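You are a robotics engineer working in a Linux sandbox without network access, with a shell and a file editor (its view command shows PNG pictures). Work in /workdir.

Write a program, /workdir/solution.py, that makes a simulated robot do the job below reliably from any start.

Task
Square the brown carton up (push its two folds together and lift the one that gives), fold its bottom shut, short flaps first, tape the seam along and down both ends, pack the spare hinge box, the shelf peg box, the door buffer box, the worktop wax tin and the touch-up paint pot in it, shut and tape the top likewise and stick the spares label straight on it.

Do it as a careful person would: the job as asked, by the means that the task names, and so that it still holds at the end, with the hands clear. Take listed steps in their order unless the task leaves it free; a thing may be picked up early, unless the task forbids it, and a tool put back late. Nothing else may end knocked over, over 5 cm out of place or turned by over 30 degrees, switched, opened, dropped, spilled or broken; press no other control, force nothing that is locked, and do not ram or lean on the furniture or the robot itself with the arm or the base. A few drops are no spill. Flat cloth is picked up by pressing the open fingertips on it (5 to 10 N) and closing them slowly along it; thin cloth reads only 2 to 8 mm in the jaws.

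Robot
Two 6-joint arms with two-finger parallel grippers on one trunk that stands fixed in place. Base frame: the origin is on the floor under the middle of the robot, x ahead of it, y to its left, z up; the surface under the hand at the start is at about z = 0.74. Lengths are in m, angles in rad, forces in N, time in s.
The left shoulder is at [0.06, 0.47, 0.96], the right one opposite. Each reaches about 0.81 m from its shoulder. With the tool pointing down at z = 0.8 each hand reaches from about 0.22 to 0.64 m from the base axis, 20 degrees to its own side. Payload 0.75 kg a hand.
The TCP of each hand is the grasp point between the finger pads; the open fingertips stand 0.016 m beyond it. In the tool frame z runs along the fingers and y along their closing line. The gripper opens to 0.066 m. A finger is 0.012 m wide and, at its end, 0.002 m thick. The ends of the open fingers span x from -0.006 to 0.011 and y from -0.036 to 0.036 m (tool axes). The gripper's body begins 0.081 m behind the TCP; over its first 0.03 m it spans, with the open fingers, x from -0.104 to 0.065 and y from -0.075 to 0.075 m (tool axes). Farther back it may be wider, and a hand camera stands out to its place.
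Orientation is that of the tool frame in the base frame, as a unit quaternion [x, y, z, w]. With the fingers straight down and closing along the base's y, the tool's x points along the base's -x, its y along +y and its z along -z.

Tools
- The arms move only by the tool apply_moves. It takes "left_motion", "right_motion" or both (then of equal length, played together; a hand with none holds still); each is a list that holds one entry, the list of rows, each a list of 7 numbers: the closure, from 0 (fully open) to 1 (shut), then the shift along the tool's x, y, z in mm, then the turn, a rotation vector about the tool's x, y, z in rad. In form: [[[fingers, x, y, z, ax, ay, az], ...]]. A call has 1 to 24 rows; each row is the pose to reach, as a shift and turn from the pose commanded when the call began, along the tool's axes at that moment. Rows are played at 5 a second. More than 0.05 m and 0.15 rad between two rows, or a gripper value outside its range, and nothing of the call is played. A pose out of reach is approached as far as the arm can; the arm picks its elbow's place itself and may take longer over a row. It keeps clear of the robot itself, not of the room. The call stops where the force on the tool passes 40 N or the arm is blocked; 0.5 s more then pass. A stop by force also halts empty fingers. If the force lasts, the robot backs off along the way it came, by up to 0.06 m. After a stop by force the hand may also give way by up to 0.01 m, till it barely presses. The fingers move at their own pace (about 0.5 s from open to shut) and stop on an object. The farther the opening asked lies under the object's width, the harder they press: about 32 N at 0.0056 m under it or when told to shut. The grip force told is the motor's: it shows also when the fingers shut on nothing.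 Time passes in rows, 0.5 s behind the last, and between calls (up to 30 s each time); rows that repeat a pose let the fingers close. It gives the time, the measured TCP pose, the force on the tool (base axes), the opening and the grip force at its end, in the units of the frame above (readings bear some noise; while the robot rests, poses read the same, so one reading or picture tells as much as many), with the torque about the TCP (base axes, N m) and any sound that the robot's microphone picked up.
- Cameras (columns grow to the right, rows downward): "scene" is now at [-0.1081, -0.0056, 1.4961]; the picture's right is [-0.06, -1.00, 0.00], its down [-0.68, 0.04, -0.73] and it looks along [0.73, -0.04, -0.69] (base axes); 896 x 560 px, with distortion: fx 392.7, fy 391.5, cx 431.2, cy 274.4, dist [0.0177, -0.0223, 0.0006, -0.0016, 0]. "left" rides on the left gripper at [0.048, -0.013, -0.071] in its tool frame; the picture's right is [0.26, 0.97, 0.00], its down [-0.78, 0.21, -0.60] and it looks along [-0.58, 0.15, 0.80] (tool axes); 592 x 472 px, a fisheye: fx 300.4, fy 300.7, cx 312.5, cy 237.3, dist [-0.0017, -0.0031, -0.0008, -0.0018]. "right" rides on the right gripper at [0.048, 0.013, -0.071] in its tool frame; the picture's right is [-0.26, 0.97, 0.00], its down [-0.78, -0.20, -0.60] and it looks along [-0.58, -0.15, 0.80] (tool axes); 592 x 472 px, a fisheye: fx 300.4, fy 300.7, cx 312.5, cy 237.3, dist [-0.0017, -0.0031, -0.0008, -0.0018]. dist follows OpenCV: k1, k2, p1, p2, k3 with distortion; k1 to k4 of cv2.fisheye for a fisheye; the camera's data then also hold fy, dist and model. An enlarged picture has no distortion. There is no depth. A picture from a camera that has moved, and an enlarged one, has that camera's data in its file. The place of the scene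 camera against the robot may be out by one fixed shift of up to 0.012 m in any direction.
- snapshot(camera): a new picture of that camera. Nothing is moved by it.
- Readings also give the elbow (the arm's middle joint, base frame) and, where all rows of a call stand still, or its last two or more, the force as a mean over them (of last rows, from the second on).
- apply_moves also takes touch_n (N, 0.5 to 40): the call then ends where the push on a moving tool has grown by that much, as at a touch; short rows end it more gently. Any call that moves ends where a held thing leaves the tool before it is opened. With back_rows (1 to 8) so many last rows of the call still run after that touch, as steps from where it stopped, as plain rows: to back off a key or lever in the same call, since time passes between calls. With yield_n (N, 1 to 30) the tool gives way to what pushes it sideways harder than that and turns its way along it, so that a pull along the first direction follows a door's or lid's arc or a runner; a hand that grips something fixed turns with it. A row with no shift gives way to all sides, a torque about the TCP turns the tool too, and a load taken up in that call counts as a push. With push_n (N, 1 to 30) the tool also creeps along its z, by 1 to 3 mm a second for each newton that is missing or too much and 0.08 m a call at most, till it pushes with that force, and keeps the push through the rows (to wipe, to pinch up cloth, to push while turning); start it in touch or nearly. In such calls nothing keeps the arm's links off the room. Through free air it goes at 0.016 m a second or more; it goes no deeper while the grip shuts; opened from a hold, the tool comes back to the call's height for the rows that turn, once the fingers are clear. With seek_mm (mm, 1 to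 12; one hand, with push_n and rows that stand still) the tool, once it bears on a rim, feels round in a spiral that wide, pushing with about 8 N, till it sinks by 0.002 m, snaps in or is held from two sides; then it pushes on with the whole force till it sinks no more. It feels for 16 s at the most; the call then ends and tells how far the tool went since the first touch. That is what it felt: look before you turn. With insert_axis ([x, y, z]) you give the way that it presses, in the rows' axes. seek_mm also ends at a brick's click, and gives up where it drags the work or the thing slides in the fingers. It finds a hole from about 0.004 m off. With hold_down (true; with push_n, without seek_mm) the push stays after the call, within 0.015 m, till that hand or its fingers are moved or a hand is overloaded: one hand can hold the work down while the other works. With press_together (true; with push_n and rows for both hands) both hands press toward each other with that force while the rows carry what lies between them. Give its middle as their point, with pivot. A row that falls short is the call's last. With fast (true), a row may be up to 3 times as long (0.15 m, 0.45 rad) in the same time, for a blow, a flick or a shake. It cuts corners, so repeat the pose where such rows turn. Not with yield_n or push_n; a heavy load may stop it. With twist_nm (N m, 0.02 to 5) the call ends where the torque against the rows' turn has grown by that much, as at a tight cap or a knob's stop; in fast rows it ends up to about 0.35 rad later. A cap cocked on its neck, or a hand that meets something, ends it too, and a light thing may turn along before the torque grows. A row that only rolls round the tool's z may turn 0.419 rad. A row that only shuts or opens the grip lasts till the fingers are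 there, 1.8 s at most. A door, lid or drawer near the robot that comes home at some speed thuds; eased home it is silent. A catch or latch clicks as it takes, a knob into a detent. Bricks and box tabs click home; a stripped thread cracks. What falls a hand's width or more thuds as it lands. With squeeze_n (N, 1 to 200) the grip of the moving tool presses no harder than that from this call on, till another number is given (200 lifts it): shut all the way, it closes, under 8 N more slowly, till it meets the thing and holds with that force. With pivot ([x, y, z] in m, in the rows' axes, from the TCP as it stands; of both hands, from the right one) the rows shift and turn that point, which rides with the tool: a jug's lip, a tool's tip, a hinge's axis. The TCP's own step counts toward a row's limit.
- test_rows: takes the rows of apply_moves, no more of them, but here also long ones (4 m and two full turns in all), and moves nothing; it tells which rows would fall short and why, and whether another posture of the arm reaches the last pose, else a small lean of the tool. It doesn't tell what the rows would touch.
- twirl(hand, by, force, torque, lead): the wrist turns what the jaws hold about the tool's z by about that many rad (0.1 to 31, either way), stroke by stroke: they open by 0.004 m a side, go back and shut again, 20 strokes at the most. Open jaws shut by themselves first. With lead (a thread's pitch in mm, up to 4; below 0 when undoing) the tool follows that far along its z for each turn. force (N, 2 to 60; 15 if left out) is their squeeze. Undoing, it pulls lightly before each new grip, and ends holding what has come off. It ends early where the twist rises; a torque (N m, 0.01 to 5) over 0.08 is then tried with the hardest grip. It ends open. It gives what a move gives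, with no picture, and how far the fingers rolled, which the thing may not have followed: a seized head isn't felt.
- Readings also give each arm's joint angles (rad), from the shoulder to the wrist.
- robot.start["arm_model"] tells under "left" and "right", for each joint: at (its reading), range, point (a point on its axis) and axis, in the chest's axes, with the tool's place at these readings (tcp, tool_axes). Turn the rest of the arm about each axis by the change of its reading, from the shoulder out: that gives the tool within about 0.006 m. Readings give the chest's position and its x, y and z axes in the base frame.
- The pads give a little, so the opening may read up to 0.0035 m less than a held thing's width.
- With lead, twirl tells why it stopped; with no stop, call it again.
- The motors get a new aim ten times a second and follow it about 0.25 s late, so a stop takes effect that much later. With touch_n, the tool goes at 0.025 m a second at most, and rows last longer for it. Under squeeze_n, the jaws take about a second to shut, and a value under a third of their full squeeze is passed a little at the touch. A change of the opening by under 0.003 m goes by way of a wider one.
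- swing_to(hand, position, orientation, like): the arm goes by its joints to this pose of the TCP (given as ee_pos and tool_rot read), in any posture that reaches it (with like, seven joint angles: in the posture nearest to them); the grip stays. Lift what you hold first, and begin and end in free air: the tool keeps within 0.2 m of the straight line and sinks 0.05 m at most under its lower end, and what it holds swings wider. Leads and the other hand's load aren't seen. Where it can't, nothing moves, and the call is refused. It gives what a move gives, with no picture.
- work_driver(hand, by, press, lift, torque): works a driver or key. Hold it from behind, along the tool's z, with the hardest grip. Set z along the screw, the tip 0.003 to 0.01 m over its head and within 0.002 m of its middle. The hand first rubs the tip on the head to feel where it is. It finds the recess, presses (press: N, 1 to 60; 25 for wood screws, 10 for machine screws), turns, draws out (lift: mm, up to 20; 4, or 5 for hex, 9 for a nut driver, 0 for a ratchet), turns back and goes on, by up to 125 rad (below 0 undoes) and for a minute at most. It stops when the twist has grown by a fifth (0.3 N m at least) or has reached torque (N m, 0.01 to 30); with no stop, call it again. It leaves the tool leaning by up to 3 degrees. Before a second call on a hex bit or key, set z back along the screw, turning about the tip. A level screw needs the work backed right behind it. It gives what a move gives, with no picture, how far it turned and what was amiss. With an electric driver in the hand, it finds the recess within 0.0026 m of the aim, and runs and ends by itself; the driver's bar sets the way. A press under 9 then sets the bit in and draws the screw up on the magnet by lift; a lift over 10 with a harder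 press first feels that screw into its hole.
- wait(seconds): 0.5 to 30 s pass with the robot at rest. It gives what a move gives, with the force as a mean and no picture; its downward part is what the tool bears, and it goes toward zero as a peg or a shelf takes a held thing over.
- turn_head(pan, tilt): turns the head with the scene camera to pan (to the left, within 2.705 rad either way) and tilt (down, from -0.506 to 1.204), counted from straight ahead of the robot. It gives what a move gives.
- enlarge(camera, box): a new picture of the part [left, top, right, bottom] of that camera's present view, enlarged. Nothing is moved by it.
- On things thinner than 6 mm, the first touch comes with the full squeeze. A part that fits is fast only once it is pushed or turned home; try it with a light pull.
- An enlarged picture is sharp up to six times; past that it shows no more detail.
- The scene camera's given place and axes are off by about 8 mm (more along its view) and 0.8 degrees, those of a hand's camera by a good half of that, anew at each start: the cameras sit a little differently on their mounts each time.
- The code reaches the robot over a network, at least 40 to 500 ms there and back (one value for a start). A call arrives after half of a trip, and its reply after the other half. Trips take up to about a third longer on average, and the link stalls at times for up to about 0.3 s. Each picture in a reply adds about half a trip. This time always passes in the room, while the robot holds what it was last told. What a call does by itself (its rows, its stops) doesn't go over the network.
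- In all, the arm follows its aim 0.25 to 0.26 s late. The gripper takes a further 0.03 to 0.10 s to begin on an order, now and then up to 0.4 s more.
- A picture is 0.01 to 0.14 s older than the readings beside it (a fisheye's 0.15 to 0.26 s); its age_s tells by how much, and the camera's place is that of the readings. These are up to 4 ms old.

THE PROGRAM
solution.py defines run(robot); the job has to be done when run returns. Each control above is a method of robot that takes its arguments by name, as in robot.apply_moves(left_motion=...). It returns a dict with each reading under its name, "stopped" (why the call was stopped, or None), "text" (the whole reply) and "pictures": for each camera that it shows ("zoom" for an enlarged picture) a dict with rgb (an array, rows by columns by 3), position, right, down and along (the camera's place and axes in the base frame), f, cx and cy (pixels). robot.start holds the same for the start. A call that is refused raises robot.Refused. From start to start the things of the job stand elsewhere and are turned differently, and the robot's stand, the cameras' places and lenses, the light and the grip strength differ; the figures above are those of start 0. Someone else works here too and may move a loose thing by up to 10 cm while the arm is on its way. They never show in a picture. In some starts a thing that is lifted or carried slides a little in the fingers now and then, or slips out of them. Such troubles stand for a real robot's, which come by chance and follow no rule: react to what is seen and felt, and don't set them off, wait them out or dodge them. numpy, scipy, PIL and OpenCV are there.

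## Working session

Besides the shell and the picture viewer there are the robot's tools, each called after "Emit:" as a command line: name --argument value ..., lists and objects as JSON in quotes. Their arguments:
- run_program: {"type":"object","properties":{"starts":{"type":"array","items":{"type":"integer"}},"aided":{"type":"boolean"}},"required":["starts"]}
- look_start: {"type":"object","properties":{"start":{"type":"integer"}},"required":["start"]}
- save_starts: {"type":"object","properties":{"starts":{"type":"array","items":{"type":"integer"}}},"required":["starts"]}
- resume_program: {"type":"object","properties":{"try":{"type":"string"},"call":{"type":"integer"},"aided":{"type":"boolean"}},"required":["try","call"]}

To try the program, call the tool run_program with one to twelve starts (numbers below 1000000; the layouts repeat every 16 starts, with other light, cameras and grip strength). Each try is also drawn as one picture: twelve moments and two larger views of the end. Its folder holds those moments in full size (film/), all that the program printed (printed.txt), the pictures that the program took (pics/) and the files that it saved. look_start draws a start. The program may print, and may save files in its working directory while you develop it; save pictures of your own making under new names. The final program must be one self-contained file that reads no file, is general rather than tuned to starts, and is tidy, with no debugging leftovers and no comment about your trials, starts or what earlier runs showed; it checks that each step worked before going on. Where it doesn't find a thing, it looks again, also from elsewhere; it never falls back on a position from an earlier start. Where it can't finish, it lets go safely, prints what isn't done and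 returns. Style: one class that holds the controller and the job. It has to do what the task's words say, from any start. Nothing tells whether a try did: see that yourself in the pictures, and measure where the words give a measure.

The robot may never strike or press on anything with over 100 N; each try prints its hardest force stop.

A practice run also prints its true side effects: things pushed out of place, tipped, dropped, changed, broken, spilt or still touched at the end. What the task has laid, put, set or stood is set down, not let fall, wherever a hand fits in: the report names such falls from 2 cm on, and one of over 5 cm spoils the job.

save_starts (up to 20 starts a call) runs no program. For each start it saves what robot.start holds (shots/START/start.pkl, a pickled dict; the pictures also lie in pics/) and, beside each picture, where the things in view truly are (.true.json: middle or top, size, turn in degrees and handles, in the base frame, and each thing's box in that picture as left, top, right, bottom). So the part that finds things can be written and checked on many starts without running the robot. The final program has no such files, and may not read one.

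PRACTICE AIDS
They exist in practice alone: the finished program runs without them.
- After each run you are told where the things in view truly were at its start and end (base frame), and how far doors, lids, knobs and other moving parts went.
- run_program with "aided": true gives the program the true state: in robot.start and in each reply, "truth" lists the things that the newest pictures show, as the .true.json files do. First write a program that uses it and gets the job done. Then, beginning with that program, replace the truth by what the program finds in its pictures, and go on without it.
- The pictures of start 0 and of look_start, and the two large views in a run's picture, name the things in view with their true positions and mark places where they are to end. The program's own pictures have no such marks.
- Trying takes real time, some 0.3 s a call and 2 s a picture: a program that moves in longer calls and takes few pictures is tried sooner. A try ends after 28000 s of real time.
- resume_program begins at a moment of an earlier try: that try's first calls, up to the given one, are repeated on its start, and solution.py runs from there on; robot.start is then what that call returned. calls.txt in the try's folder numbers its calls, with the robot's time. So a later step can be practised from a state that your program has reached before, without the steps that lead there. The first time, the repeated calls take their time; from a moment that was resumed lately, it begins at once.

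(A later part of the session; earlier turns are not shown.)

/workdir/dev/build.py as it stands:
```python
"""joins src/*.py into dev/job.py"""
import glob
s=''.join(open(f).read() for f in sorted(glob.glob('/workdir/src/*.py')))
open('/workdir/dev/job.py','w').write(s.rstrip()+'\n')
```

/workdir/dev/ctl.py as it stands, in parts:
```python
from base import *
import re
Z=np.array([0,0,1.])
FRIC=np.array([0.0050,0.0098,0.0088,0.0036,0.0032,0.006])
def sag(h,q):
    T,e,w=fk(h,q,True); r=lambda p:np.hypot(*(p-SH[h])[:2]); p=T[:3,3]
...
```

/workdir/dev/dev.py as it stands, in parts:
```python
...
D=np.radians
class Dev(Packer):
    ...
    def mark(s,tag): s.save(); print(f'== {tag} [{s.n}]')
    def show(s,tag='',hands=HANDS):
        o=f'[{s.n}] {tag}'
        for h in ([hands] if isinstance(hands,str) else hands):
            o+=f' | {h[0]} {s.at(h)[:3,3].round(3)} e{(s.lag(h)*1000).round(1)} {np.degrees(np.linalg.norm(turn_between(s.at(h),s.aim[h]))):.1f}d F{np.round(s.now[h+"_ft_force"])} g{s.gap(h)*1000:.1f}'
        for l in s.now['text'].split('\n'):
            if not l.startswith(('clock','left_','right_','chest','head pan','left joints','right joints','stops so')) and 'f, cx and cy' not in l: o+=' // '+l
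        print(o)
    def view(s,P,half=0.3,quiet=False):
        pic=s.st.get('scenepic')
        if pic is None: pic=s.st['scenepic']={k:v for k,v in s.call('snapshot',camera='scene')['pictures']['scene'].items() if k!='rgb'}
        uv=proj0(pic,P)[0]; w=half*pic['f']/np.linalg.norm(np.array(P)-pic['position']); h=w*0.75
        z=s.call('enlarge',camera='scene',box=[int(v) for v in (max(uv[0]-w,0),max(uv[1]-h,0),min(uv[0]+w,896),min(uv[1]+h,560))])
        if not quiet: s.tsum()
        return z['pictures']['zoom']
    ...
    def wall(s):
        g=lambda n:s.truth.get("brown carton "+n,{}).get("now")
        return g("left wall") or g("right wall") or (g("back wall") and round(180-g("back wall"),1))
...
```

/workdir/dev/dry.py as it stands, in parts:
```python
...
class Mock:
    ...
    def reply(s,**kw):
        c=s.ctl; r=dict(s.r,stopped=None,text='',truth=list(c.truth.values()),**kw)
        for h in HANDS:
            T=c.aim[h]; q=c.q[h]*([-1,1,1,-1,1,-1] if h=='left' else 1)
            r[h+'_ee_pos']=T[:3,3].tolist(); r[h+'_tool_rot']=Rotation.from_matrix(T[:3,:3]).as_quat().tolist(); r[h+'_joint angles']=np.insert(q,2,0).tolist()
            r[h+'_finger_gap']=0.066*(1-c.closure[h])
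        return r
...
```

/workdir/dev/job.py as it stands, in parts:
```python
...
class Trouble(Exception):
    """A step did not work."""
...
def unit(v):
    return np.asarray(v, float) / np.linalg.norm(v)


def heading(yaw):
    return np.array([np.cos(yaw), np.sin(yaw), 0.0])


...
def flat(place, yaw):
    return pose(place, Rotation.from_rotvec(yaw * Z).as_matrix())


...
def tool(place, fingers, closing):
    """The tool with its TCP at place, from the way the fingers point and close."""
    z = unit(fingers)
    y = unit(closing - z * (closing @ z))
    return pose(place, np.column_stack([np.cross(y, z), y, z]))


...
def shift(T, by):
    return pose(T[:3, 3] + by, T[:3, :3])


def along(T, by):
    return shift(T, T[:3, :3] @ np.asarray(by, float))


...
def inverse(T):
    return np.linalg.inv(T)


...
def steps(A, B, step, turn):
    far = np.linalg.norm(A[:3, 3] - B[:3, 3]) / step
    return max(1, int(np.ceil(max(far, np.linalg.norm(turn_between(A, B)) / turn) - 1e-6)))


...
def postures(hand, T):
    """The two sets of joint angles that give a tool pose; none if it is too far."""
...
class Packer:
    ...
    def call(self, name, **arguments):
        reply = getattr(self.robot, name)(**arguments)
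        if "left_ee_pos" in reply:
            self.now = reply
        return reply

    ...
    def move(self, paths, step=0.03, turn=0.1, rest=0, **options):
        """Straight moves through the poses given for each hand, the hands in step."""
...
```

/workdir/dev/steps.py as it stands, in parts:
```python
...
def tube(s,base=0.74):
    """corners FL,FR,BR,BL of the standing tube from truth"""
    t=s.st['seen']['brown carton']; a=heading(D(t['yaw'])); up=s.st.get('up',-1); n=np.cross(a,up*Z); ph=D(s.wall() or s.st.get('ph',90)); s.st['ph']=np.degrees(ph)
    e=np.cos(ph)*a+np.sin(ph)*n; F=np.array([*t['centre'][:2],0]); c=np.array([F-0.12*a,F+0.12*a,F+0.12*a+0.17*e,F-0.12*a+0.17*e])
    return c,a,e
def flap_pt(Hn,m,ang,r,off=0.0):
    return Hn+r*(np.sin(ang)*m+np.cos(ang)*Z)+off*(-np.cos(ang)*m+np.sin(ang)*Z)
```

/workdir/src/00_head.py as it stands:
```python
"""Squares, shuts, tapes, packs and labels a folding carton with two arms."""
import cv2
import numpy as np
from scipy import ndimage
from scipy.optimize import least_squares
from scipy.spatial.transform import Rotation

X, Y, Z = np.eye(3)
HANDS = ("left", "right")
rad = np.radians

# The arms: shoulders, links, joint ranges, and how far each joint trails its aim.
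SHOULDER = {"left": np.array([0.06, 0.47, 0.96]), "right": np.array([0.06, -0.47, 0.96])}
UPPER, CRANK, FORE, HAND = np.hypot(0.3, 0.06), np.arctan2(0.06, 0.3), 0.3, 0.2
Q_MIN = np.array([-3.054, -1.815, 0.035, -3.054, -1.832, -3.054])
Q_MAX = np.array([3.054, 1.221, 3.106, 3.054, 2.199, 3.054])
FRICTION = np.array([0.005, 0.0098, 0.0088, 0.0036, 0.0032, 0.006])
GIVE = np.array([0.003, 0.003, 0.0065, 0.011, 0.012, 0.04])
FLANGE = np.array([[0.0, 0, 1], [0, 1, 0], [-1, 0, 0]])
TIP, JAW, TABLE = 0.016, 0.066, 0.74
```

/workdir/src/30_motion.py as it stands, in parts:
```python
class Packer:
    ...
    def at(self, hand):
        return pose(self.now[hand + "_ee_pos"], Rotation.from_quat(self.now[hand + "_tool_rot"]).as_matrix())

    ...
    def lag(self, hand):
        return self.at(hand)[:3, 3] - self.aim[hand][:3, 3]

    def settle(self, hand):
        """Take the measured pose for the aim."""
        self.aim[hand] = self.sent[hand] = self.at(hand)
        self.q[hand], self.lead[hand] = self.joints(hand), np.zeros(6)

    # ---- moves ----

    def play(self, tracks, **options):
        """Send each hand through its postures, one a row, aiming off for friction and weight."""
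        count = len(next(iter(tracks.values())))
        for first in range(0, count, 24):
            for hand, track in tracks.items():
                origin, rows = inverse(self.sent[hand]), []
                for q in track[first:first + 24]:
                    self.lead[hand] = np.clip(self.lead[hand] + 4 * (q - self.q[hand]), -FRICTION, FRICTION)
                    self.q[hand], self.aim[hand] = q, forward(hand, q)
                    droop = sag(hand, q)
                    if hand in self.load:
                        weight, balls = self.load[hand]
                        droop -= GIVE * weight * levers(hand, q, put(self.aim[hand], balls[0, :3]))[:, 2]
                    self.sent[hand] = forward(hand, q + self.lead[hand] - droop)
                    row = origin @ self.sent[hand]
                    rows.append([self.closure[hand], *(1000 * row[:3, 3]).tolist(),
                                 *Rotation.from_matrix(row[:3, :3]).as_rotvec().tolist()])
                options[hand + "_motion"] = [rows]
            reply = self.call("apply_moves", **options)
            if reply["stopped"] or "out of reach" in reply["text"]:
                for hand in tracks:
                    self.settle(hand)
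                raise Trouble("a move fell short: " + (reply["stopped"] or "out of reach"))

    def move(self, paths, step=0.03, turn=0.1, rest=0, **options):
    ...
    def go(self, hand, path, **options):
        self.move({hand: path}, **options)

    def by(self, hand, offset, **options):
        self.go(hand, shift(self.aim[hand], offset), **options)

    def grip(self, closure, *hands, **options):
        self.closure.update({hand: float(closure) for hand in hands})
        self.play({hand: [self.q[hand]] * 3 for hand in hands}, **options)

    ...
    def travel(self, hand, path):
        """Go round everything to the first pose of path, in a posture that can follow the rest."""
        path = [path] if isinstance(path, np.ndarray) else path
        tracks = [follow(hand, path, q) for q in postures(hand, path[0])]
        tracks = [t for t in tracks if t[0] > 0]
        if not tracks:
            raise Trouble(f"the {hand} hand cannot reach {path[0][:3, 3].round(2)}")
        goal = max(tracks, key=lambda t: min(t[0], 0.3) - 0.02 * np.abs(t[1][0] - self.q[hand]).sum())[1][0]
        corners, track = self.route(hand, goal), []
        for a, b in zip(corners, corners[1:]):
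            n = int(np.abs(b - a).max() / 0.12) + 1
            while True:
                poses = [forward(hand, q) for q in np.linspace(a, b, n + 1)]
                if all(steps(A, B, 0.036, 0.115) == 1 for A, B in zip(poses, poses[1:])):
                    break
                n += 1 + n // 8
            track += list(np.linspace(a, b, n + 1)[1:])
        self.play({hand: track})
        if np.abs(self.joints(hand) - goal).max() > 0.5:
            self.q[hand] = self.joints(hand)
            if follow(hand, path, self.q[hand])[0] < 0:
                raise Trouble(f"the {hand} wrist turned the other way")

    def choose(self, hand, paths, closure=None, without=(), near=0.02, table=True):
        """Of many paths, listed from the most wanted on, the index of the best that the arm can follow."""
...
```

```bash
cd /workdir; python3 - <<'E'
p='src/30_motion.py'; t=open(p).read()
t=t.replace('''            if reply["stopped"] or "out of reach" in reply["text"]:
                for hand in tracks:
                    self.settle(hand)
                raise Trouble("a move fell short: " + (reply["stopped"] or "out of reach"))
''','''            short = [float(far) for far in re.findall(r"short by ([0-9.]+) m", reply["text"])]
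            if reply["stopped"] or max(short, default=0) > 0.008:
                for hand in tracks:
                    self.settle(hand)
                raise Trouble("a move fell short: " + (reply["stopped"] or "out of reach"))
''')
t=t.replace('''    # ---- moves ----
''','''    def true_up(self, hand):
        """In free air the tool stands at its aim; if it is far off, the record of the command is wrong."""
        if steps(self.at(hand), self.aim[hand], 0.008, 0.06) > 1:
            aim, offset = self.aim[hand], inverse(self.aim[hand]) @ self.sent[hand]
            self.settle(hand)
            self.sent[hand] = self.sent[hand] @ offset
            self.go(hand, aim, step=0.02, turn=0.08)

    # ---- moves ----
''')
t=t.replace('''                raise Trouble(f"the {hand} wrist turned the other way")
''','''                raise Trouble(f"the {hand} wrist turned the other way")
        self.true_up(hand)
''')
open(p,'w').write(t)
p='src/00_head.py'; t=open(p).read(); t=t.replace('import cv2\n','import re\n\nimport cv2\n'); open(p,'w').write(t)
E
cat > solution.py <<'E'
import sys; sys.path.insert(0,'/workdir/dev')
from steps import *
def run(robot):
    s=Dev(robot,('038',98)); V=[0.45,-0.2,0.9]; s.true_up('right'); s.show('sync'); s.view(V,0.25)
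    c,a,e=tube(s); n=np.cross(a,-Z); Hn=(c[1]+c[2])/2+0.925*Z; m=-unit(a-e*(a@e))
    s.grip(1,'right'); s.grip(0,'left')
    Ls=[tool((c[0]+c[1])/2+1.009*Z+0.008*n+0.006*Z,n*np.cos(D(20))-Z*np.sin(D(20)),sg*a) for sg in (1,-1)]
    L=Ls[s.choose('left',[[shift(L,0.04*Z),L] for L in Ls],without=('carton',))]
    s.travel('left',[shift(L,0.04*Z),L])
    for dz in (0.01,0.0,-0.005,-0.01):
        s.go('left',shift(L,dz*Z),step=0.005); s.show(f'dz{dz}','left')
    def P(ang,off=0.002,el=70): return tip(flap_pt(Hn,m,D(ang),0.06,off),m*np.cos(D(el))-Z*np.sin(D(el)),np.cross(Z,m))
    path=[shift(P(0,0.03,55),0.06*Z),P(0,0.03,55)]+[P(t,el=55+t/4) for t in range(0,131,10)]
    s.travel('right',path); s.go('right',path[1:3],step=0.015); s.show('touch','right'); s.mark('ready')
    for k in (6,9,12):
        s.go('right',path[k-3:k],step=0.01); s.show(f'k{k}'); s.view(V,0.25)
    s.by('right',0.1*Z); s.view(V,0.25)
E
python3 dev/dry.py 13 r
```

```text
dry ok 117 0.1 s
```

Emit:
resume_program --try "038_start13" --call 98 --aided true

```text
start 13: the program ran to its end; ended at 305 s after 20 calls; force stops 0; side effects: spares carton front bottom is still touched; picture: runs/041_start13/film.png
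truly, at the start (base frame, m): brown carton middle [0.487, -0.142, 0.742], turned -112.0 degrees; spare hinge box middle [0.392, 0.192, 0.757], turned 100.0 degrees; brown carton inside top [0.445, -0.126, 0.828], turned -112.0 degrees; shelf peg box middle [0.338, 0.027, 0.753], turned -52.0 degrees; door buffer box middle [0.494, 0.179, 0.755], turned -62.0 degrees; worktop wax tin middle [0.37, 0.286, 0.753], turned -118.0 degrees; touch-up paint pot middle [0.48, 0.069, 0.765], turned -167.0 degrees; spares label middle [0.609, 0.121, 0.815], turned -94.0 degrees; brown carton left bottom flap middle [0.416, -0.076, 0.749], turned to 0.0 degrees (shut 90.0, open 0.0); brown carton front bottom flap middle [0.399, -0.107, 0.742], turned to 0.0 degrees (shut 90.0, open 0.0); brown carton back bottom flap middle [0.337, -0.265, 0.752], turned to 0.0 degrees (shut 90.0, open 0.0); brown carton left wall middle [0.499, -0.109, 0.749], turned to 2.0 degrees (shut 90.0, open 0.0); label feeder middle [0.635, 0.119, 0.777], turned -94.0 degrees; brown carton back wall middle [0.424, -0.3, 0.752], turned to 178.0 degrees (shut 90.0, open 0.0); brown carton left top flap middle [0.583, -0.143, 0.749], turned to 0.0 degrees (shut 90.0, open 0.0); brown carton front top flap middle [0.574, -0.177, 0.742], turned to 0.0 degrees (shut 90.0, open 0.0)
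truly, at the end (base frame, m): brown carton middle [0.431, -0.124, 0.876], turned -143.0 degrees; spare hinge box middle [0.392, 0.192, 0.757], turned 100.0 degrees; brown carton inside top [0.483, -0.193, 0.921], turned -143.0 degrees; shelf peg box middle [0.338, 0.027, 0.753], turned -52.0 degrees; door buffer box middle [0.494, 0.179, 0.755], turned -62.0 degrees; worktop wax tin middle [0.37, 0.286, 0.753], turned -118.0 degrees; touch-up paint pot middle [0.479, 0.074, 0.765], turned -164.0 degrees; spares label middle [0.609, 0.121, 0.815], turned -94.0 degrees; brown carton front bottom flap middle [0.43, -0.123, 0.97], turned to -1.5 degrees (shut 90.0, open 0.0); brown carton right bottom flap middle [0.382, -0.269, 0.966], turned to 4.9 degrees (shut 90.0, open 0.0); brown carton back bottom flap middle [0.522, -0.272, 0.97], turned to -0.2 degrees (shut 90.0, open 0.0); brown carton right wall middle [0.379, -0.271, 0.876], turned to 84.5 degrees (shut 90.0, open 0.0); brown carton left bottom flap middle [0.574, -0.125, 0.966], turned to 0.6 degrees (shut 90.0, open 0.0); brown carton back wall middle [0.522, -0.272, 0.876], turned to 95.5 degrees (shut 90.0, open 0.0); brown carton left wall middle [0.574, -0.125, 0.876], turned to 84.5 degrees (shut 90.0, open 0.0); brown carton front top flap middle [0.431, -0.124, 0.783], turned to -0.7 degrees (shut 90.0, open 0.0)
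truly, parts that move: brown carton left bottom flap turns from 90 (shut) to 0 (open) degrees: 0 at the start, 0 to 0.6 on the way, 0.6 at the end; brown carton front bottom flap turns from 90 (shut) to 0 (open) degrees: 0 at the start, -2.3 to 0.7 on the way, -1.5 at the end; brown carton back bottom flap turns from 90 (shut) to 0 (open) degrees: 0 at the start, -0.2 to 0 on the way, -0.2 at the end; brown carton left wall turns from 90 (shut) to 0 (open) degrees: 2 at the start, 2 to 95.4 on the way, 84.5 at the end; brown carton back wall turns from 90 (shut) to 0 (open) degrees: 178 at the start, 73.9 to 178 on the way, 95.5 at the end; brown carton left top flap turns from 90 (shut) to 0 (open) degrees: 0 at the start, -1 to 0 on the way, -1 at the end; brown carton front top flap turns from 90 (shut) to 0 (open) degrees: 0 at the start, -1.5 to 1.3 on the way, -0.7 at the end; brown carton right bottom flap turns from 90 (shut) to 0 (open) degrees: -1.5 at the start, -1.5 to 14.7 on the way, 4.9 at the end
[99] sync | l [0.295 0.45  1.081] e[-4.9  0.   0.9] 0.6d F[ 0. -1. -0.] g0.0 | r [ 0.282 -0.621  1.077] e[ 2.  -0.7 -2.8] 0.6d F[-1.  2. -1.] g46.2
   T[100] wall 65.0 | bot R-1.5 B-0.2 | top  | ([0.429, -0.122, 0.876], -143.0, 90)
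[105] dz0.01 | l [ 0.43  -0.13   1.031] e[-3.6 -1.1  6.4] 0.8d F[ 1. -1.  1.] g65.8
[106] dz0.0 | l [ 0.43  -0.13   1.024] e[-3.3 -1.7  8.6] 1.2d F[ 1. -0.  3.] g65.6
[107] dz-0.005 | l [ 0.431 -0.13   1.024] e[-2.9 -1.9 13.6] 1.7d F[0. 2. 4.] g65.6
[108] dz-0.01 | l [ 0.431 -0.13   1.023] e[-2.8 -1.8 17.9] 2.1d F[-0.  1.  9.] g65.5
[110] touch | r [ 0.339 -0.279  0.996] e[-0.9  0.5 -1.9] 0.6d F[-2. -0.  0.] g0.0
== ready [110]
[111] k6 | l [ 0.431 -0.13   1.023] e[-2.7 -1.7 18. ] 2.0d F[-0.  1.  8.] g65.3 | r [ 0.37  -0.273  0.989] e[-1.3 -0.3 -2.8] 0.7d F[-3. -2. -1.] g0.0
   T[112] wall 85.6 | bot L0.6 R2.5 F0.3 B-0.2 | top R0.8 | ([0.429, -0.122, 0.876], -143.0, 90)
[113] k9 | l [ 0.431 -0.13   1.023] e[-2.6 -1.7 18. ] 2.0d F[0. 0. 6.] g65.3 | r [ 0.394 -0.268  0.971] e[-0.9  0.4 -0.5] 0.5d F[-4. -1.  2.] g0.0
   T[114] wall 95.4 | bot L0.6 R12.4 F-0.3 B-0.2 | top R0.8 | ([0.43, -0.123, 0.876], -143.0, 90)
[115] k12 | l [ 0.431 -0.13   1.023] e[-2.5 -1.5 17.9] 2.0d F[0. 0. 8.] g65.3 | r [ 0.406 -0.266  0.945] e[-0.  -0.8  2.2] 0.4d F[-5. -3.  2.] g0.0
   T[116] wall 106.1 | bot L0.6 R14.7 F-2.3 B-0.2 | top R0.8 F-1.5 | ([0.432, -0.125, 0.876], -143.0, 90)
   T[118] wall 84.5 | bot L0.6 R4.9 F-1.5 B-0.2 | top F-0.7 | ([0.431, -0.124, 0.876], -143.0, 90)
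```

```bash
cd /workdir; python3 dev/mont.py last zoom 3 480
```

```text
/workdir/runs/041_start13 6 (1440, 602)
```

View /workdir/tmp/m.png

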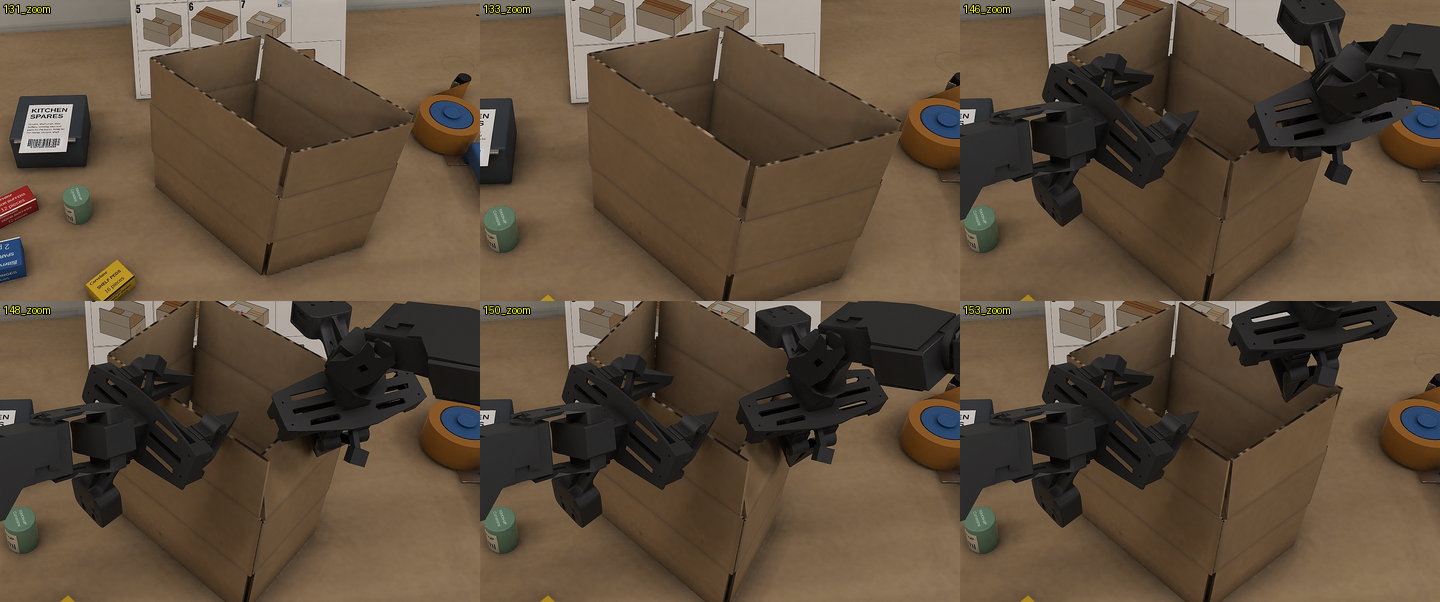

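```bash
cd /workdir; cat >> dev/steps.py <<'E'
def tubethings(s,c,a,e,zh=0.925):
    s.things.pop('carton',None); n=unit(e-a*(a@e))
    for k,(p,q) in dict(F=(0,1),B=(3,2)).items():
        s.things['flap'+k]=(flat((c[p]+c[q])/2+(0.74+zh+0.084)/2*Z,np.arctan2(a[1],a[0])),np.array([0.12,0.002,(zh+0.084-0.74)/2]))
def shortpath(s,Hf,w,m,fwd,zh,top=100,d0=0.03):
    """Hf: hinge end at the held side, w: along the hinge, m: inward"""
    out=[]
    for sg in (1,-1):
      for el0 in (75,65,55):
        P=[]
        for t,off in [(0,0.035)]+[(t,0.006) for t in range(0,top+1,10)]:
            k=np.clip((t-30)/40,0,1); el=D(el0+(88-el0)*np.clip(t/90,0,1)); d=d0+(0.085-d0)*k
            P.append(tip(flap_pt(Hf+d*w+zh*Z,m,D(t),0.062,off*np.cos(D(min(t,90)))),fwd*np.cos(el)-Z*np.sin(el),sg*w))
        out.append([shift(P[0],0.05*Z)]+P)
    return out[s.choose('right',out,1,near=0.01)]
E
cat > solution.py <<'E'
import sys; sys.path.insert(0,'/workdir/dev')
from steps import *
def run(robot):
    s=Dev(robot,('041',118)); V=[0.45,-0.2,0.9]; s.view(V,0.25)
    c,a,e=tube(s); tubethings(s,c,a,e); m=-unit(a-e*(a@e))
    P=shortpath(s,c[1],e,m,m,0.925)
    s.go('right',P[:3],step=0.02); s.show('touch','right')
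    for k in (5,7,10,13):
        s.go('right',P[k-3:k] if k>7 else P[k-2:k],step=0.01); s.show(f'k{k}','right'); s.view(V,0.25)
    s.by('right',0.12*Z); s.view(V,0.25); s.mark('near done')
    c,a,e=tube(s); tubethings(s,c,a,e); m=unit(a-e*(a@e))
    P=shortpath(s,c[0],e,m,-m,0.925)
    s.travel('right',P); s.go('right',P[:3],step=0.02); s.show('touch','right')
    for k in (5,7,10,13):
        s.go('right',P[k-3:k] if k>7 else P[k-2:k],step=0.01); s.show(f'k{k}','right'); s.view(V,0.25)
    s.by('right',0.12*Z); s.view(V,0.25)
E
python3 dev/dry.py 13 r
```

```text
F[-0. -1.  0.] g0.0 // 
   T[138] wall 84.5 | bot L0.6 R4.9 F-1.5 B-0.2 | top F-0.7 | ([0.431, -0.124, 0.876], -143.0, 90)
[139] k13 | r [ 0.519 -0.156  0.93 ] e[0. 0. 0.] 0.0d F[-0. -1.  0.] g0.0 // 
   T[140] wall 84.5 | bot L0.6 R4.9 F-1.5 B-0.2 | top F-0.7 | ([0.431, -0.124, 0.876], -143.0, 90)

Traceback (most recent call last):
  File "/workdir/dev/dry.py", line 37, in <module>
    with contextlib.redirect_stdout(o): runpy.run_path('/workdir/solution.py')['run'](m)
  File "/workdir/solution.py", line 16, in run
    s.by('right',0.12*Z); s.view(V,0.25)
  File "/workdir/dev/job.py", line 300, in by
    self.go(hand, shift(self.aim[hand], offset), **options)
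  File "/workdir/dev/job.py", line 297, in go
    self.move({hand: path}, **options)
  File "/workdir/dev/job.py", line 291, in move
    raise Trouble(f"the {hand} hand cannot reach {T[:3, 3].round(2)}")
job.Trouble: the right hand cannot reach [ 0.52 -0.16  1.05]
```

```bash
cd /workdir; sed -i '$ s/.*/    s.go("right",P[:6][::-1]); s.view(V,0.25)/' solution.py; python3 dev/dry.py 13 r
```

```text
dry ok 142 0.2 s
```

Emit:
resume_program --try "041_start13" --call 118 --aided true

```text
start 13: the program ran to its end; ended at 331 s after 24 calls; force stops 0; side effects: spares carton front bottom is still touched; picture: runs/042_start13/film.png
truly, at the start (base frame, m): brown carton middle [0.487, -0.142, 0.742], turned -112.0 degrees; spare hinge box middle [0.392, 0.192, 0.757], turned 100.0 degrees; brown carton inside top [0.445, -0.126, 0.828], turned -112.0 degrees; shelf peg box middle [0.338, 0.027, 0.753], turned -52.0 degrees; door buffer box middle [0.494, 0.179, 0.755], turned -62.0 degrees; worktop wax tin middle [0.37, 0.286, 0.753], turned -118.0 degrees; touch-up paint pot middle [0.48, 0.069, 0.765], turned -167.0 degrees; spares label middle [0.609, 0.121, 0.815], turned -94.0 degrees; brown carton left bottom flap middle [0.416, -0.076, 0.749], turned to 0.0 degrees (shut 90.0, open 0.0); brown carton front bottom flap middle [0.399, -0.107, 0.742], turned to 0.0 degrees (shut 90.0, open 0.0); brown carton back bottom flap middle [0.337, -0.265, 0.752], turned to 0.0 degrees (shut 90.0, open 0.0); brown carton left wall middle [0.499, -0.109, 0.749], turned to 2.0 degrees (shut 90.0, open 0.0); label feeder middle [0.635, 0.119, 0.777], turned -94.0 degrees; brown carton back wall middle [0.424, -0.3, 0.752], turned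 to 178.0 degrees (shut 90.0, open 0.0); brown carton left top flap middle [0.583, -0.143, 0.749], turned to 0.0 degrees (shut 90.0, open 0.0); brown carton front top flap middle [0.574, -0.177, 0.742], turned to 0.0 degrees (shut 90.0, open 0.0)
truly, at the end (base frame, m): brown carton middle [0.409, -0.142, 0.876], turned -147.0 degrees; spare hinge box middle [0.392, 0.192, 0.757], turned 100.0 degrees; brown carton inside top [0.456, -0.214, 0.922], turned -147.0 degrees; shelf peg box middle [0.338, 0.027, 0.753], turned -52.0 degrees; door buffer box middle [0.494, 0.179, 0.755], turned -62.0 degrees; worktop wax tin middle [0.37, 0.286, 0.753], turned -118.0 degrees; touch-up paint pot middle [0.479, 0.074, 0.765], turned -164.0 degrees; spares label middle [0.609, 0.121, 0.815], turned -94.0 degrees; brown carton front bottom flap middle [0.408, -0.14, 0.97], turned to -1.4 degrees (shut 90.0, open 0.0); brown carton left bottom flap middle [0.538, -0.159, 0.966], turned to 15.5 degrees (shut 90.0, open 0.0); brown carton right bottom flap middle [0.368, -0.274, 0.958], turned to 39.5 degrees (shut 90.0, open 0.0); brown carton back bottom flap middle [0.485, -0.3, 0.972], turned to -3.5 degrees (shut 90.0, open 0.0); brown carton left wall middle [0.549, -0.155, 0.877], turned to 82.5 degrees (shut 90.0, open 0.0); brown carton right wall middle [0.344, -0.286, 0.877], turned to 82.5 degrees (shut 90.0, open 0.0); brown carton back wall middle [0.484, -0.299, 0.878], turned to 97.5 degrees (shut 90.0, open 0.0); brown carton front top flap middle [0.41, -0.144, 0.783], turned to 0.8 degrees (shut 90.0, open 0.0)
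truly, parts that move: brown carton left bottom flap turns from 90 (shut) to 0 (open) degrees: 0 at the start, 0 to 32.9 on the way, 15.5 at the end; brown carton front bottom flap turns from 90 (shut) to 0 (open) degrees: 0 at the start, -10.4 to 1.1 on the way, -1.4 at the end; brown carton back bottom flap turns from 90 (shut) to 0 (open) degrees: 0 at the start, -10.9 to 0 on the way, -3.5 at the end; brown carton left wall turns from 90 (shut) to 0 (open) degrees: 2 at the start, 2 to 95.6 on the way, 82.5 at the end; brown carton back wall turns from 90 (shut) to 0 (open) degrees: 178 at the start, 78.3 to 178 on the way, 97.5 at the end; brown carton left top flap turns from 90 (shut) to 0 (open) degrees: 0 at the start, -1 to 0 on the way, -1 at the end; brown carton front top flap turns from 90 (shut) to 0 (open) degrees: 0 at the start, -7.9 to 1.9 on the way, 0.8 at the end; brown carton right bottom flap turns from 90 (shut) to 0 (open) degrees: -1.5 at the start, -1.5 to 78.5 on the way, 39.5 at the end
   T[119] wall 87.8 | bot L0.6 R6.2 F-1.4 B-0.2 | top F-1.1 | ([0.432, -0.124, 0.876], -143.0, 90)
[120] touch | r [ 0.344 -0.226  1.001] e[-1.   1.  -1.5] 0.5d F[-1. -0. -1.] g0.1
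[121] k5 | r [ 0.361 -0.214  1.   ] e[-2.2 -0.2 -0.7] 0.9d F[-6. -3.  0.] g0.1
   T[122] wall 87.8 | bot L0.6 R18.6 F-1.4 B-0.2 | top R0.8 | ([0.432, -0.124, 0.876], -143.0, 90)
[123] k7 | r [ 0.385 -0.21   0.992] e[-4.   3.4  1.3] 0.9d F[-4. -2.  1.] g0.1
   T[124] wall 88.0 | bot L0.6 R38.3 F-1.7 B-0.2 | top R0.8 | ([0.432, -0.125, 0.876], -143.0, 90)
[125] k10 | r [ 0.422 -0.221  0.969] e[-9.  12.6  5. ] 2.1d F[-8.  1.  6.] g0.1
   T[126] wall 85.5 | bot L0.6 R65.0 F-7.7 B-4.9 | top R0.8 | ([0.439, -0.129, 0.876], -141.0, 90)
[127] k13 | r [ 0.433 -0.219  0.954] e[-1.2 12.1 24. ] 3.4d F[-6. -3. 28.] g0.1
   T[128] wall 88.8 | bot L0.6 R78.5 F-10.4 B-1.5 | top R0.8 F-7.9 | ([0.442, -0.132, 0.876], -141.0, 90)
   T[130] wall 84.8 | bot L0.6 R40.0 F-4.3 B-1.5 | top F-1.2 | ([0.436, -0.125, 0.876], -141.0, 90)
== near done [130]
[132] touch | r [ 0.546 -0.074  1.002] e[2.9 2.  2.3] 0.6d F[5. 5. 1.] g0.1
[133] k5 | r [ 0.527 -0.086  1.004] e[0.6 1.8 4.8] 0.9d F[ 0.  0. -1.] g0.1
   T[134] wall 83.9 | bot L21.1 R40.0 F-3.3 B-2.4 | top L-1.0 | ([0.426, -0.131, 0.88], -143.0, 89)
[135] k7 | r [ 0.523 -0.111  0.996] e[ 4.  -1.6  5.8] 1.4d F[2. 1. 0.] g0.1
   T[136] wall 83.9 | bot L30.9 R40.0 F-3.2 B-2.4 | top L-1.0 | ([0.432, -0.141, 0.879], -150.0, 88)
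[137] k10 | r [ 0.536 -0.158  0.977] e[ 9.5 -4.1 12.7] 2.6d F[ 4. -0.  4.] g0.1
   T[138] wall 77.7 | bot L32.9 R40.3 F-5.5 B-7.9 | top L-1.0 | ([0.424, -0.146, 0.876], -152.0, 90)
[139] k13 | r [ 0.539 -0.162  0.943] e[13.9 -7.7 12.9] 2.8d F[10.  2. 10.] g0.1
   T[140] wall 74.5 | bot L25.8 R40.6 F-5.3 B-10.9 | top L-1.0 F1.9 | ([0.409, -0.155, 0.876], -154.0, 90)
   T[142] wall 82.5 | bot L15.5 R39.5 F-1.4 B-3.5 | top F0.8 | ([0.409, -0.142, 0.876], -147.0, 89)
```

```bash
cd /workdir; python3 dev/mont.py last zoom 4 400
```

```text
/workdir/runs/042_start13 12 (1600, 753)
```

View /workdir/tmp/m.png

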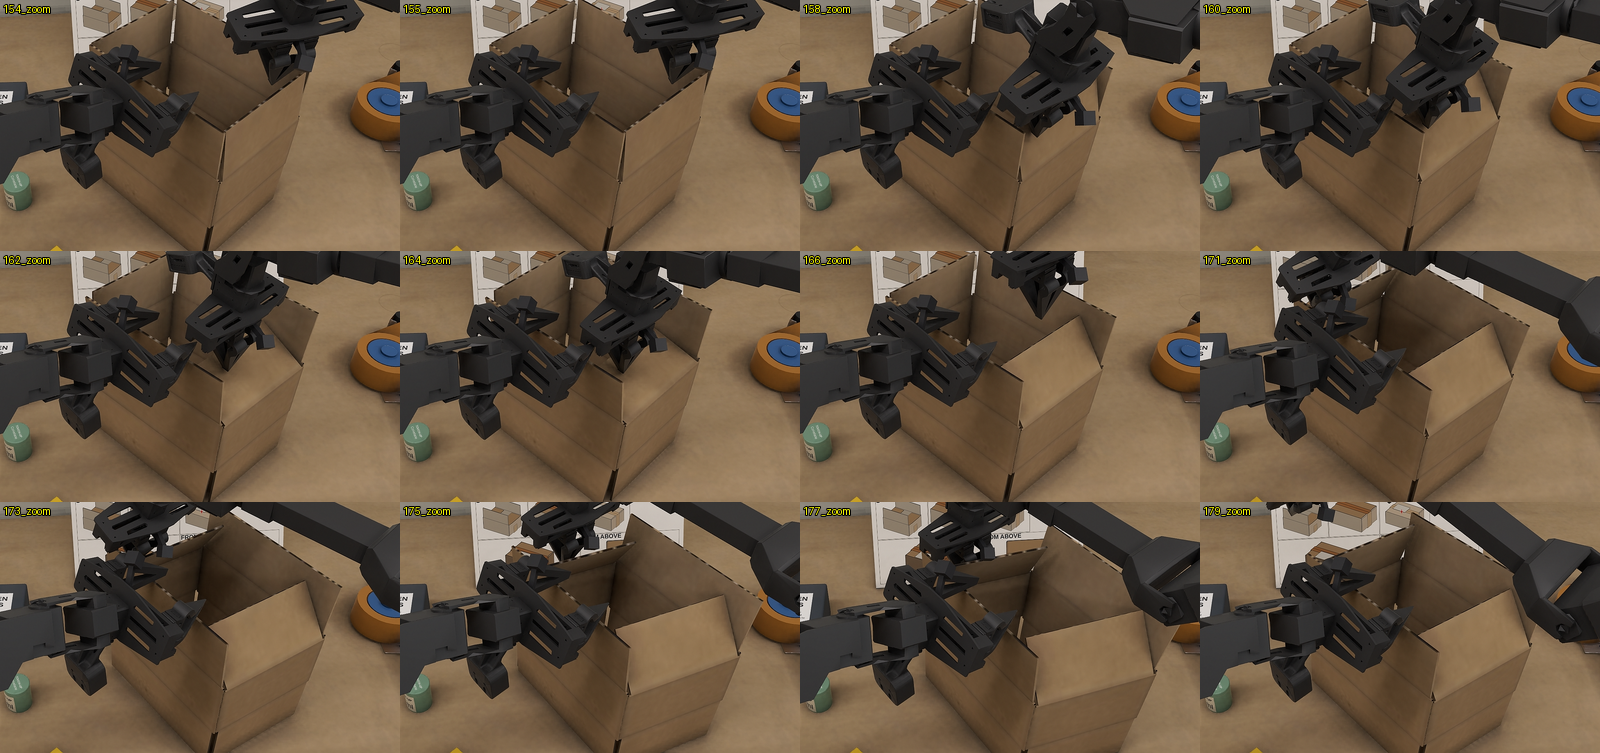

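```bash
cd /workdir; cat > solution.py <<'E'
import sys; sys.path.insert(0,'/workdir/dev')
from steps import *
def ang(s,n): return s.st['seen']['brown carton '+n]['now']
def run(robot):
    s=Dev(robot,('042',130)); V=[0.45,-0.2,0.9]; s.view(V,0.25,True)
    L=s.aim['left']; s.by('left',0.03*Z); s.view(V,0.25)
    c,a,e=tube(s); n=np.cross(a,-Z); L=shift(L,-0.065*a+0.004*n)
    s.go('left',[shift(L,0.03*Z),L],step=0.01); s.view(V,0.25); s.mark('moved')
    for top,hold in ((90,0),(90,10),(90,30),(90,0),(120,0),(120,20)):
        c,a,e=tube(s); m=-unit(a-e*(a@e)); Hn=(c[1]+c[2])/2+0.925*Z; w=np.cross(Z,m); w*=np.sign(w@s.aim['right'][:3,1])
        t0=ang(s,'right bottom flap')
        P=[tip(flap_pt(Hn,m,D(t),0.062,0.004),-Z+0.1*m,w) for t in np.linspace(t0-12,top,6)]
        s.go('right',[shift(P[0],0.02*Z),P[0]]); s.go('right',P[1:],step=0.015); s.show('','right')
        if hold: s.call('wait',seconds=hold); s.show('','right')
        s.view(V,0.25,True); a1=ang(s,'right bottom flap'); s.go('right',P[::-1]+[shift(P[0],0.03*Z)]); s.view(V,0.25,True); a2=ang(s,'right bottom flap')
        s.call('wait',seconds=8); s.view(V,0.25,True); print('##',top,hold,a1,'->',a2,ang(s,'right bottom flap'),'wall',s.wall())
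E
python3 dev/dry.py 13 r
```

```text
ROW TOO LONG left 132
   T[133] wall 84.8 | bot L0.6 R40.0 F-4.3 B-1.5 | top F-1.2 | ([0.436, -0.125, 0.876], -141.0, 90)

Traceback (most recent call last):
  File "/workdir/dev/dry.py", line 37, in <module>
    with contextlib.redirect_stdout(o): runpy.run_path('/workdir/solution.py')['run'](m)
  File "/workdir/solution.py", line 8, in run
    s.go('left',[shift(L,0.03*Z),L],step=0.01); s.view(V,0.25); s.mark('moved')
  File "/workdir/dev/job.py", line 297, in go
    self.move({hand: path}, **options)
  File "/workdir/dev/job.py", line 291, in move
    raise Trouble(f"the {hand} hand cannot reach {T[:3, 3].round(2)}")
job.Trouble: the left hand cannot reach [ 0.49 -0.09  1.03]

ROW TOO LONG left 132
```

```bash
cd /workdir; python3 - <<'E'
import sys; sys.path.insert(0,'dev')
from dev import *
n=heading(D(-53)); a=heading(D(-143))
for el in (0,10,20,30,40):
    for p in ([0.434,-0.129,1.005],[0.49,-0.09,1.03]):
        print(el,[q.round(2) for q in postures('left',tool(p,n*np.cos(D(el))-Z*np.sin(D(el)),a))])
E
```

```text
0 [array([-1.05,  0.72,  1.34,  2.89,  0.5 ,  0.22]), array([-1.05,  0.72,  1.34, -0.25, -0.5 , -2.92])]
0 [array([-0.91,  0.67,  1.33, -3.11,  0.44, -0.03]), array([-0.91,  0.67,  1.33,  0.03, -0.44,  3.11])]
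10 [array([-1.05,  0.67,  1.3 ,  2.65,  0.25,  0.46]), array([-1.05,  0.67,  1.3 , -0.49, -0.25, -2.68])]
10 [array([-0.91,  0.64,  1.28, -3.07,  0.17, -0.07]), array([-0.91,  0.64,  1.28,  0.07, -0.17,  3.07])]
20 [array([-1.04,  0.66,  1.2 ,  1.08,  0.13,  2.02]), array([-1.04,  0.66,  1.2 , -2.06, -0.13, -1.12])]
20 [array([-0.91,  0.63,  1.17, -0.1 ,  0.12, -3.04]), array([-0.91,  0.63,  1.17,  3.05, -0.12,  0.1 ])]
30 [array([-1.04,  0.69,  1.04,  0.27,  0.38,  2.83]), array([-1.04,  0.69,  1.04, -2.87, -0.38, -0.31])]
30 [array([-0.91,  0.67,  0.99, -0.02,  0.43, -3.11]), array([-0.91,  0.67,  0.99,  3.12, -0.43,  0.03])]
40 [array([-1.04,  0.78,  0.78,  0.13,  0.71,  2.97]), array([-1.04,  0.78,  0.78, -3.01, -0.71, -0.17])]
40 [array([-0.91,  0.78,  0.69, -0.01,  0.79, -3.13]), array([-0.91,  0.78,  0.69,  3.13, -0.79,  0.02])]
```

```bash
cd /workdir; python3 - <<'E'
t=open('solution.py').read()
t=t.replace("L=s.aim['left']; s.by('left',0.03*Z); s.view(V,0.25)","L=s.aim['left']; s.go('left',along(shift(L,0.03*Z),[0,0,-0.03]),step=0.005); s.view(V,0.25)")
t=t.replace("""L=shift(L,-0.065*a+0.004*n)
    s.go('left',[shift(L,0.03*Z),L],step=0.01);""","""tubethings(s,c,a,e); L=tool((c[0]+c[1])/2+1.003*Z-0.065*a+0.006*n,n*np.cos(D(30))-Z*np.sin(D(30)),-a)
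    s.travel('left',[shift(L,0.04*Z),L]); s.go('left',L,step=0.005); s.show('hold','left');""")
open('solution.py','w').write(t)
E
python3 dev/dry.py 13 r
```

```text
dry ok 182 0.3 s
## 90 0 40.0 -> 40.0 40.0 wall 84.8
## 90 10 40.0 -> 40.0 40.0 wall 84.8
## 90 30 40.0 -> 40.0 40.0 wall 84.8
## 90 0 40.0 -> 40.0 40.0 wall 84.8
## 120 0 40.0 -> 40.0 40.0 wall 84.8
## 120 20 40.0 -> 40.0 40.0 wall 84.8
```

Emit:
resume_program --try "042_start13" --call 130 --aided true

```text
start 13: the program ran to its end; ended at 480 s after 52 calls; force stops 0; side effects: spares carton front bottom is still touched; picture: runs/043_start13/film.png
truly, at the start (base frame, m): brown carton middle [0.487, -0.142, 0.742], turned -112.0 degrees; spare hinge box middle [0.392, 0.192, 0.757], turned 100.0 degrees; brown carton inside top [0.445, -0.126, 0.828], turned -112.0 degrees; shelf peg box middle [0.338, 0.027, 0.753], turned -52.0 degrees; door buffer box middle [0.494, 0.179, 0.755], turned -62.0 degrees; worktop wax tin middle [0.37, 0.286, 0.753], turned -118.0 degrees; touch-up paint pot middle [0.48, 0.069, 0.765], turned -167.0 degrees; spares label middle [0.609, 0.121, 0.815], turned -94.0 degrees; brown carton left bottom flap middle [0.416, -0.076, 0.749], turned to 0.0 degrees (shut 90.0, open 0.0); brown carton front bottom flap middle [0.399, -0.107, 0.742], turned to 0.0 degrees (shut 90.0, open 0.0); brown carton back bottom flap middle [0.337, -0.265, 0.752], turned to 0.0 degrees (shut 90.0, open 0.0); brown carton left wall middle [0.499, -0.109, 0.749], turned to 2.0 degrees (shut 90.0, open 0.0); label feeder middle [0.635, 0.119, 0.777], turned -94.0 degrees; brown carton back wall middle [0.424, -0.3, 0.752], turned to 178.0 degrees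 (shut 90.0, open 0.0); brown carton left top flap middle [0.583, -0.143, 0.749], turned to 0.0 degrees (shut 90.0, open 0.0); brown carton front top flap middle [0.574, -0.177, 0.742], turned to 0.0 degrees (shut 90.0, open 0.0)
truly, at the end (base frame, m): brown carton middle [0.431, -0.119, 0.876], turned -144.0 degrees; spare hinge box middle [0.392, 0.192, 0.757], turned 100.0 degrees; brown carton inside top [0.482, -0.189, 0.921], turned -144.0 degrees; shelf peg box middle [0.338, 0.027, 0.753], turned -52.0 degrees; door buffer box middle [0.494, 0.179, 0.755], turned -62.0 degrees; worktop wax tin middle [0.37, 0.286, 0.753], turned -118.0 degrees; touch-up paint pot middle [0.479, 0.074, 0.765], turned -164.0 degrees; spares label middle [0.609, 0.121, 0.815], turned -94.0 degrees; brown carton front bottom flap middle [0.43, -0.119, 0.97], turned to -0.5 degrees (shut 90.0, open 0.0); brown carton right bottom flap middle [0.415, -0.241, 0.936], turned to 72.9 degrees (shut 90.0, open 0.0); brown carton left bottom flap middle [0.577, -0.12, 0.966], turned to 0.5 degrees (shut 90.0, open 0.0); brown carton back bottom flap middle [0.527, -0.265, 0.97], turned to -1.4 degrees (shut 90.0, open 0.0); brown carton right wall middle [0.38, -0.264, 0.876], turned to 87.3 degrees (shut 90.0, open 0.0); brown carton back wall middle [0.527, -0.264, 0.876], turned to 92.7 degrees (shut 90.0, open 0.0); brown carton left wall middle [0.577, -0.12, 0.876], turned to 87.3 degrees (shut 90.0, open 0.0); brown carton right top flap middle [0.381, -0.263, 0.787], turned to 0.7 degrees (shut 90.0, open 0.0)
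truly, parts that move: brown carton left bottom flap turns from 90 (shut) to 0 (open) degrees: 0 at the start, 0 to 0.6 on the way, 0.5 at the end; brown carton front bottom flap turns from 90 (shut) to 0 (open) degrees: 0 at the start, -10.4 to 1 on the way, -0.5 at the end; brown carton back bottom flap turns from 90 (shut) to 0 (open) degrees: 0 at the start, -5 to 0 on the way, -1.4 at the end; brown carton left wall turns from 90 (shut) to 0 (open) degrees: 2 at the start, 2 to 88 on the way, 87.3 at the end; brown carton back wall turns from 90 (shut) to 0 (open) degrees: 178 at the start, 91.2 to 178 on the way, 92.7 at the end; brown carton left top flap turns from 90 (shut) to 0 (open) degrees: 0 at the start, 0 to 0 on the way, 0 at the end; brown carton front top flap turns from 90 (shut) to 0 (open) degrees: 0 at the start, -7.9 to 0 on the way, -0 at the end; brown carton right bottom flap turns from 90 (shut) to 0 (open) degrees: 6.2 at the start, 6.2 to 121 on the way, 72.9 at the end
   T[133] wall 84.9 | bot L0.6 R40.0 F-1.4 B-1.5 | top F-0.0 | ([0.431, -0.119, 0.876], -143.0, 90)
[136] hold | l [ 0.486 -0.089  1.028] e[-0.8 -4.  24.6] 2.9d F[ 1. -1. 10.] g65.0
   T[137] wall 84.9 | bot L0.6 R40.0 F1.0 B-1.5 | top F-0.0 | ([0.431, -0.119, 0.876], -143.0, 90)
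== moved [137]
[139]  | r [ 0.432 -0.23   0.948] e[0.9 1.6 3.3] 0.8d F[1. 0. 4.] g0.1
## 90 0 84.2 -> 43.5 43.4 wall 85.8
[146]  | r [ 0.433 -0.226  0.95 ] e[-0.2  3.7  5.2] 1.1d F[-2.  1.  6.] g0.1
[147]  | r [ 0.433 -0.226  0.949] e[-0.4  3.7  3.7] 1.2d F[1. 1. 5.] g0.1
## 90 10 84.1 -> 49.1 49.1 wall 86.4
[154]  | r [ 0.433 -0.225  0.949] e[-0.1  3.6  3.8] 0.9d F[0. 1. 5.] g0.1
[155]  | r [ 0.433 -0.225  0.946] e[-0.3  4.2  1.5] 0.9d F[2. 1. 6.] g0.1
## 90 30 86.4 -> 50.9 50.9 wall 86.0
[162]  | r [ 0.431 -0.226  0.95 ] e[-0.7  3.5  4.7] 0.8d F[1. 0. 4.] g0.1
## 90 0 83.3 -> 50.9 50.9 wall 85.9
[169]  | r [ 0.428 -0.229  0.918] e[1.  4.4 4.9] 0.8d F[1. 1. 4.] g0.1
## 120 0 116.7 -> 60.6 60.6 wall 86.7
[176]  | r [ 0.427 -0.23   0.918] e[1.4 2.  4.2] 0.7d F[ 1. -0.  4.] g0.1
[177]  | r [ 0.425 -0.231  0.915] e[-0.1  1.2  1.2] 0.3d F[1. 1. 3.] g0.1
## 120 20 121.0 -> 72.9 72.9 wall 87.3
```

```bash
cd /workdir; cat >> dev/steps.py <<'E'
def ang(s,n): return s.st['seen']['brown carton '+n]['now']
def wedgepath(Hn,m,top,w):
    P=[]
    for t in list(range(0,top+1,10)):
        el=D(np.interp(t,[0,20,70],[30,32,88])); z=-m*np.cos(el)-Z*np.sin(el); dn=m*np.sin(el)-Z*np.cos(el)
        p=flap_pt(Hn,m,D(t),0.081)+0.025*z-0.013*dn if el+D(t)<np.pi/2 else flap_pt(Hn,m,D(t),0.06,0.004)
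        P.append(tip(p,z,w))
    return [shift(P[0],0.04*Z)]+P
E
cat > solution.py <<'E'
import sys; sys.path.insert(0,'/workdir/dev')
from steps import *
def run(robot):
    s=Dev(robot,('043',182)); V=[0.45,-0.2,0.9]; s.view(V,0.25)
    c,a,e=tube(s); tubethings(s,c,a,e); m=unit(a-e*(a@e)); Hn=(c[0]+c[3])/2+0.925*Z
    P=wedgepath(Hn,m,100,np.cross(Z,-m))
    s.travel('right',P); s.go('right',P[1],step=0.01); s.show('touch','right')
    for k in (5,8,len(P)):
        s.go('right',P[k-3:k] if k<9 else P[8:],step=0.012); s.show(f'k{k}','right'); s.view(V,0.25)
    s.mark('far down')
    s.go('right',P[:2:-1]+[shift(P[3],0.04*Z)]); s.by('left',0.05*Z); s.view(V,0.25); s.mark('shorts')
    c,a,e=tube(s); n=np.cross(a,-Z); HF=(c[0]+c[1])/2+0.929*Z; HB=(c[2]+c[3])/2+0.929*Z
    def LP(Hn,m,el0,el1): return [tip(flap_pt(Hn,m,D(t),0.062,off),m*np.cos(D(el))-Z*np.sin(D(el)),np.cross(Z,m)) for t,off,el in [(0,0.035,el0)]+[(t,0.004,el0+(el1-el0)*t/90) for t in range(0,91,10)]]
    L=LP(HF,n,32,38); R=LP(HB,-n,45,55); s.grip(1,'left')
    s.travel('left',L); s.travel('right',R); s.mark('long ready')
    for k in (2,4,6,8):
        s.move({'left':L[k-1:k+1],'right':R[k-1:k+1]},step=0.008); s.show(f'k{k}'); s.view(V,0.25)
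E
python3 dev/dry.py 13 r
```

```text
| r [ 0.524 -0.153  0.935] e[0. 0. 0.] 0.0d F[-0. -1.  0.] g0.0 // 
   T[191] wall 87.3 | bot L0.5 R72.9 F-0.5 B-1.4 | top R0.7 | ([0.431, -0.119, 0.876], -144.0, 90)
== far down [191]
   T[194] wall 87.3 | bot L0.5 R72.9 F-0.5 B-1.4 | top R0.7 | ([0.431, -0.119, 0.876], -144.0, 90)
== shorts [194]

Traceback (most recent call last):
  File "/workdir/dev/dry.py", line 37, in <module>
    with contextlib.redirect_stdout(o): runpy.run_path('/workdir/solution.py')['run'](m)
  File "/workdir/solution.py", line 15, in run
    s.travel('left',L); s.travel('right',R); s.mark('long ready')
  File "/workdir/dev/job.py", line 360, in travel
    raise Trouble(f"the {hand} hand cannot reach {path[0][:3, 3].round(2)}")
job.Trouble: the right hand cannot reach [ 0.55 -0.3   1.  ]
```

```bash
cd /workdir; python3 - <<'E'
t=open('solution.py').read()
t=t.replace("def LP(Hn,m,el0,el1): return [tip(flap_pt(Hn,m,D(t),0.062,off),m*np.cos(D(el))-Z*np.sin(D(el)),np.cross(Z,m))","def LP(Hn,m,el0,el1,f): return [tip(flap_pt(Hn,m,D(t),0.062,off),f*np.cos(D(el))-Z*np.sin(D(el)),np.cross(Z,f))")
t=t.replace("L=LP(HF,n,32,38); R=LP(HB,-n,45,55)","L=LP(HF,n,32,38,n); R=LP(HB,-n,45,55,unit(-n-0.6*a))")
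open('solution.py','w').write(t)
E
python3 dev/dry.py 13 r
```

```text
dry ok 206 0.3 s
```

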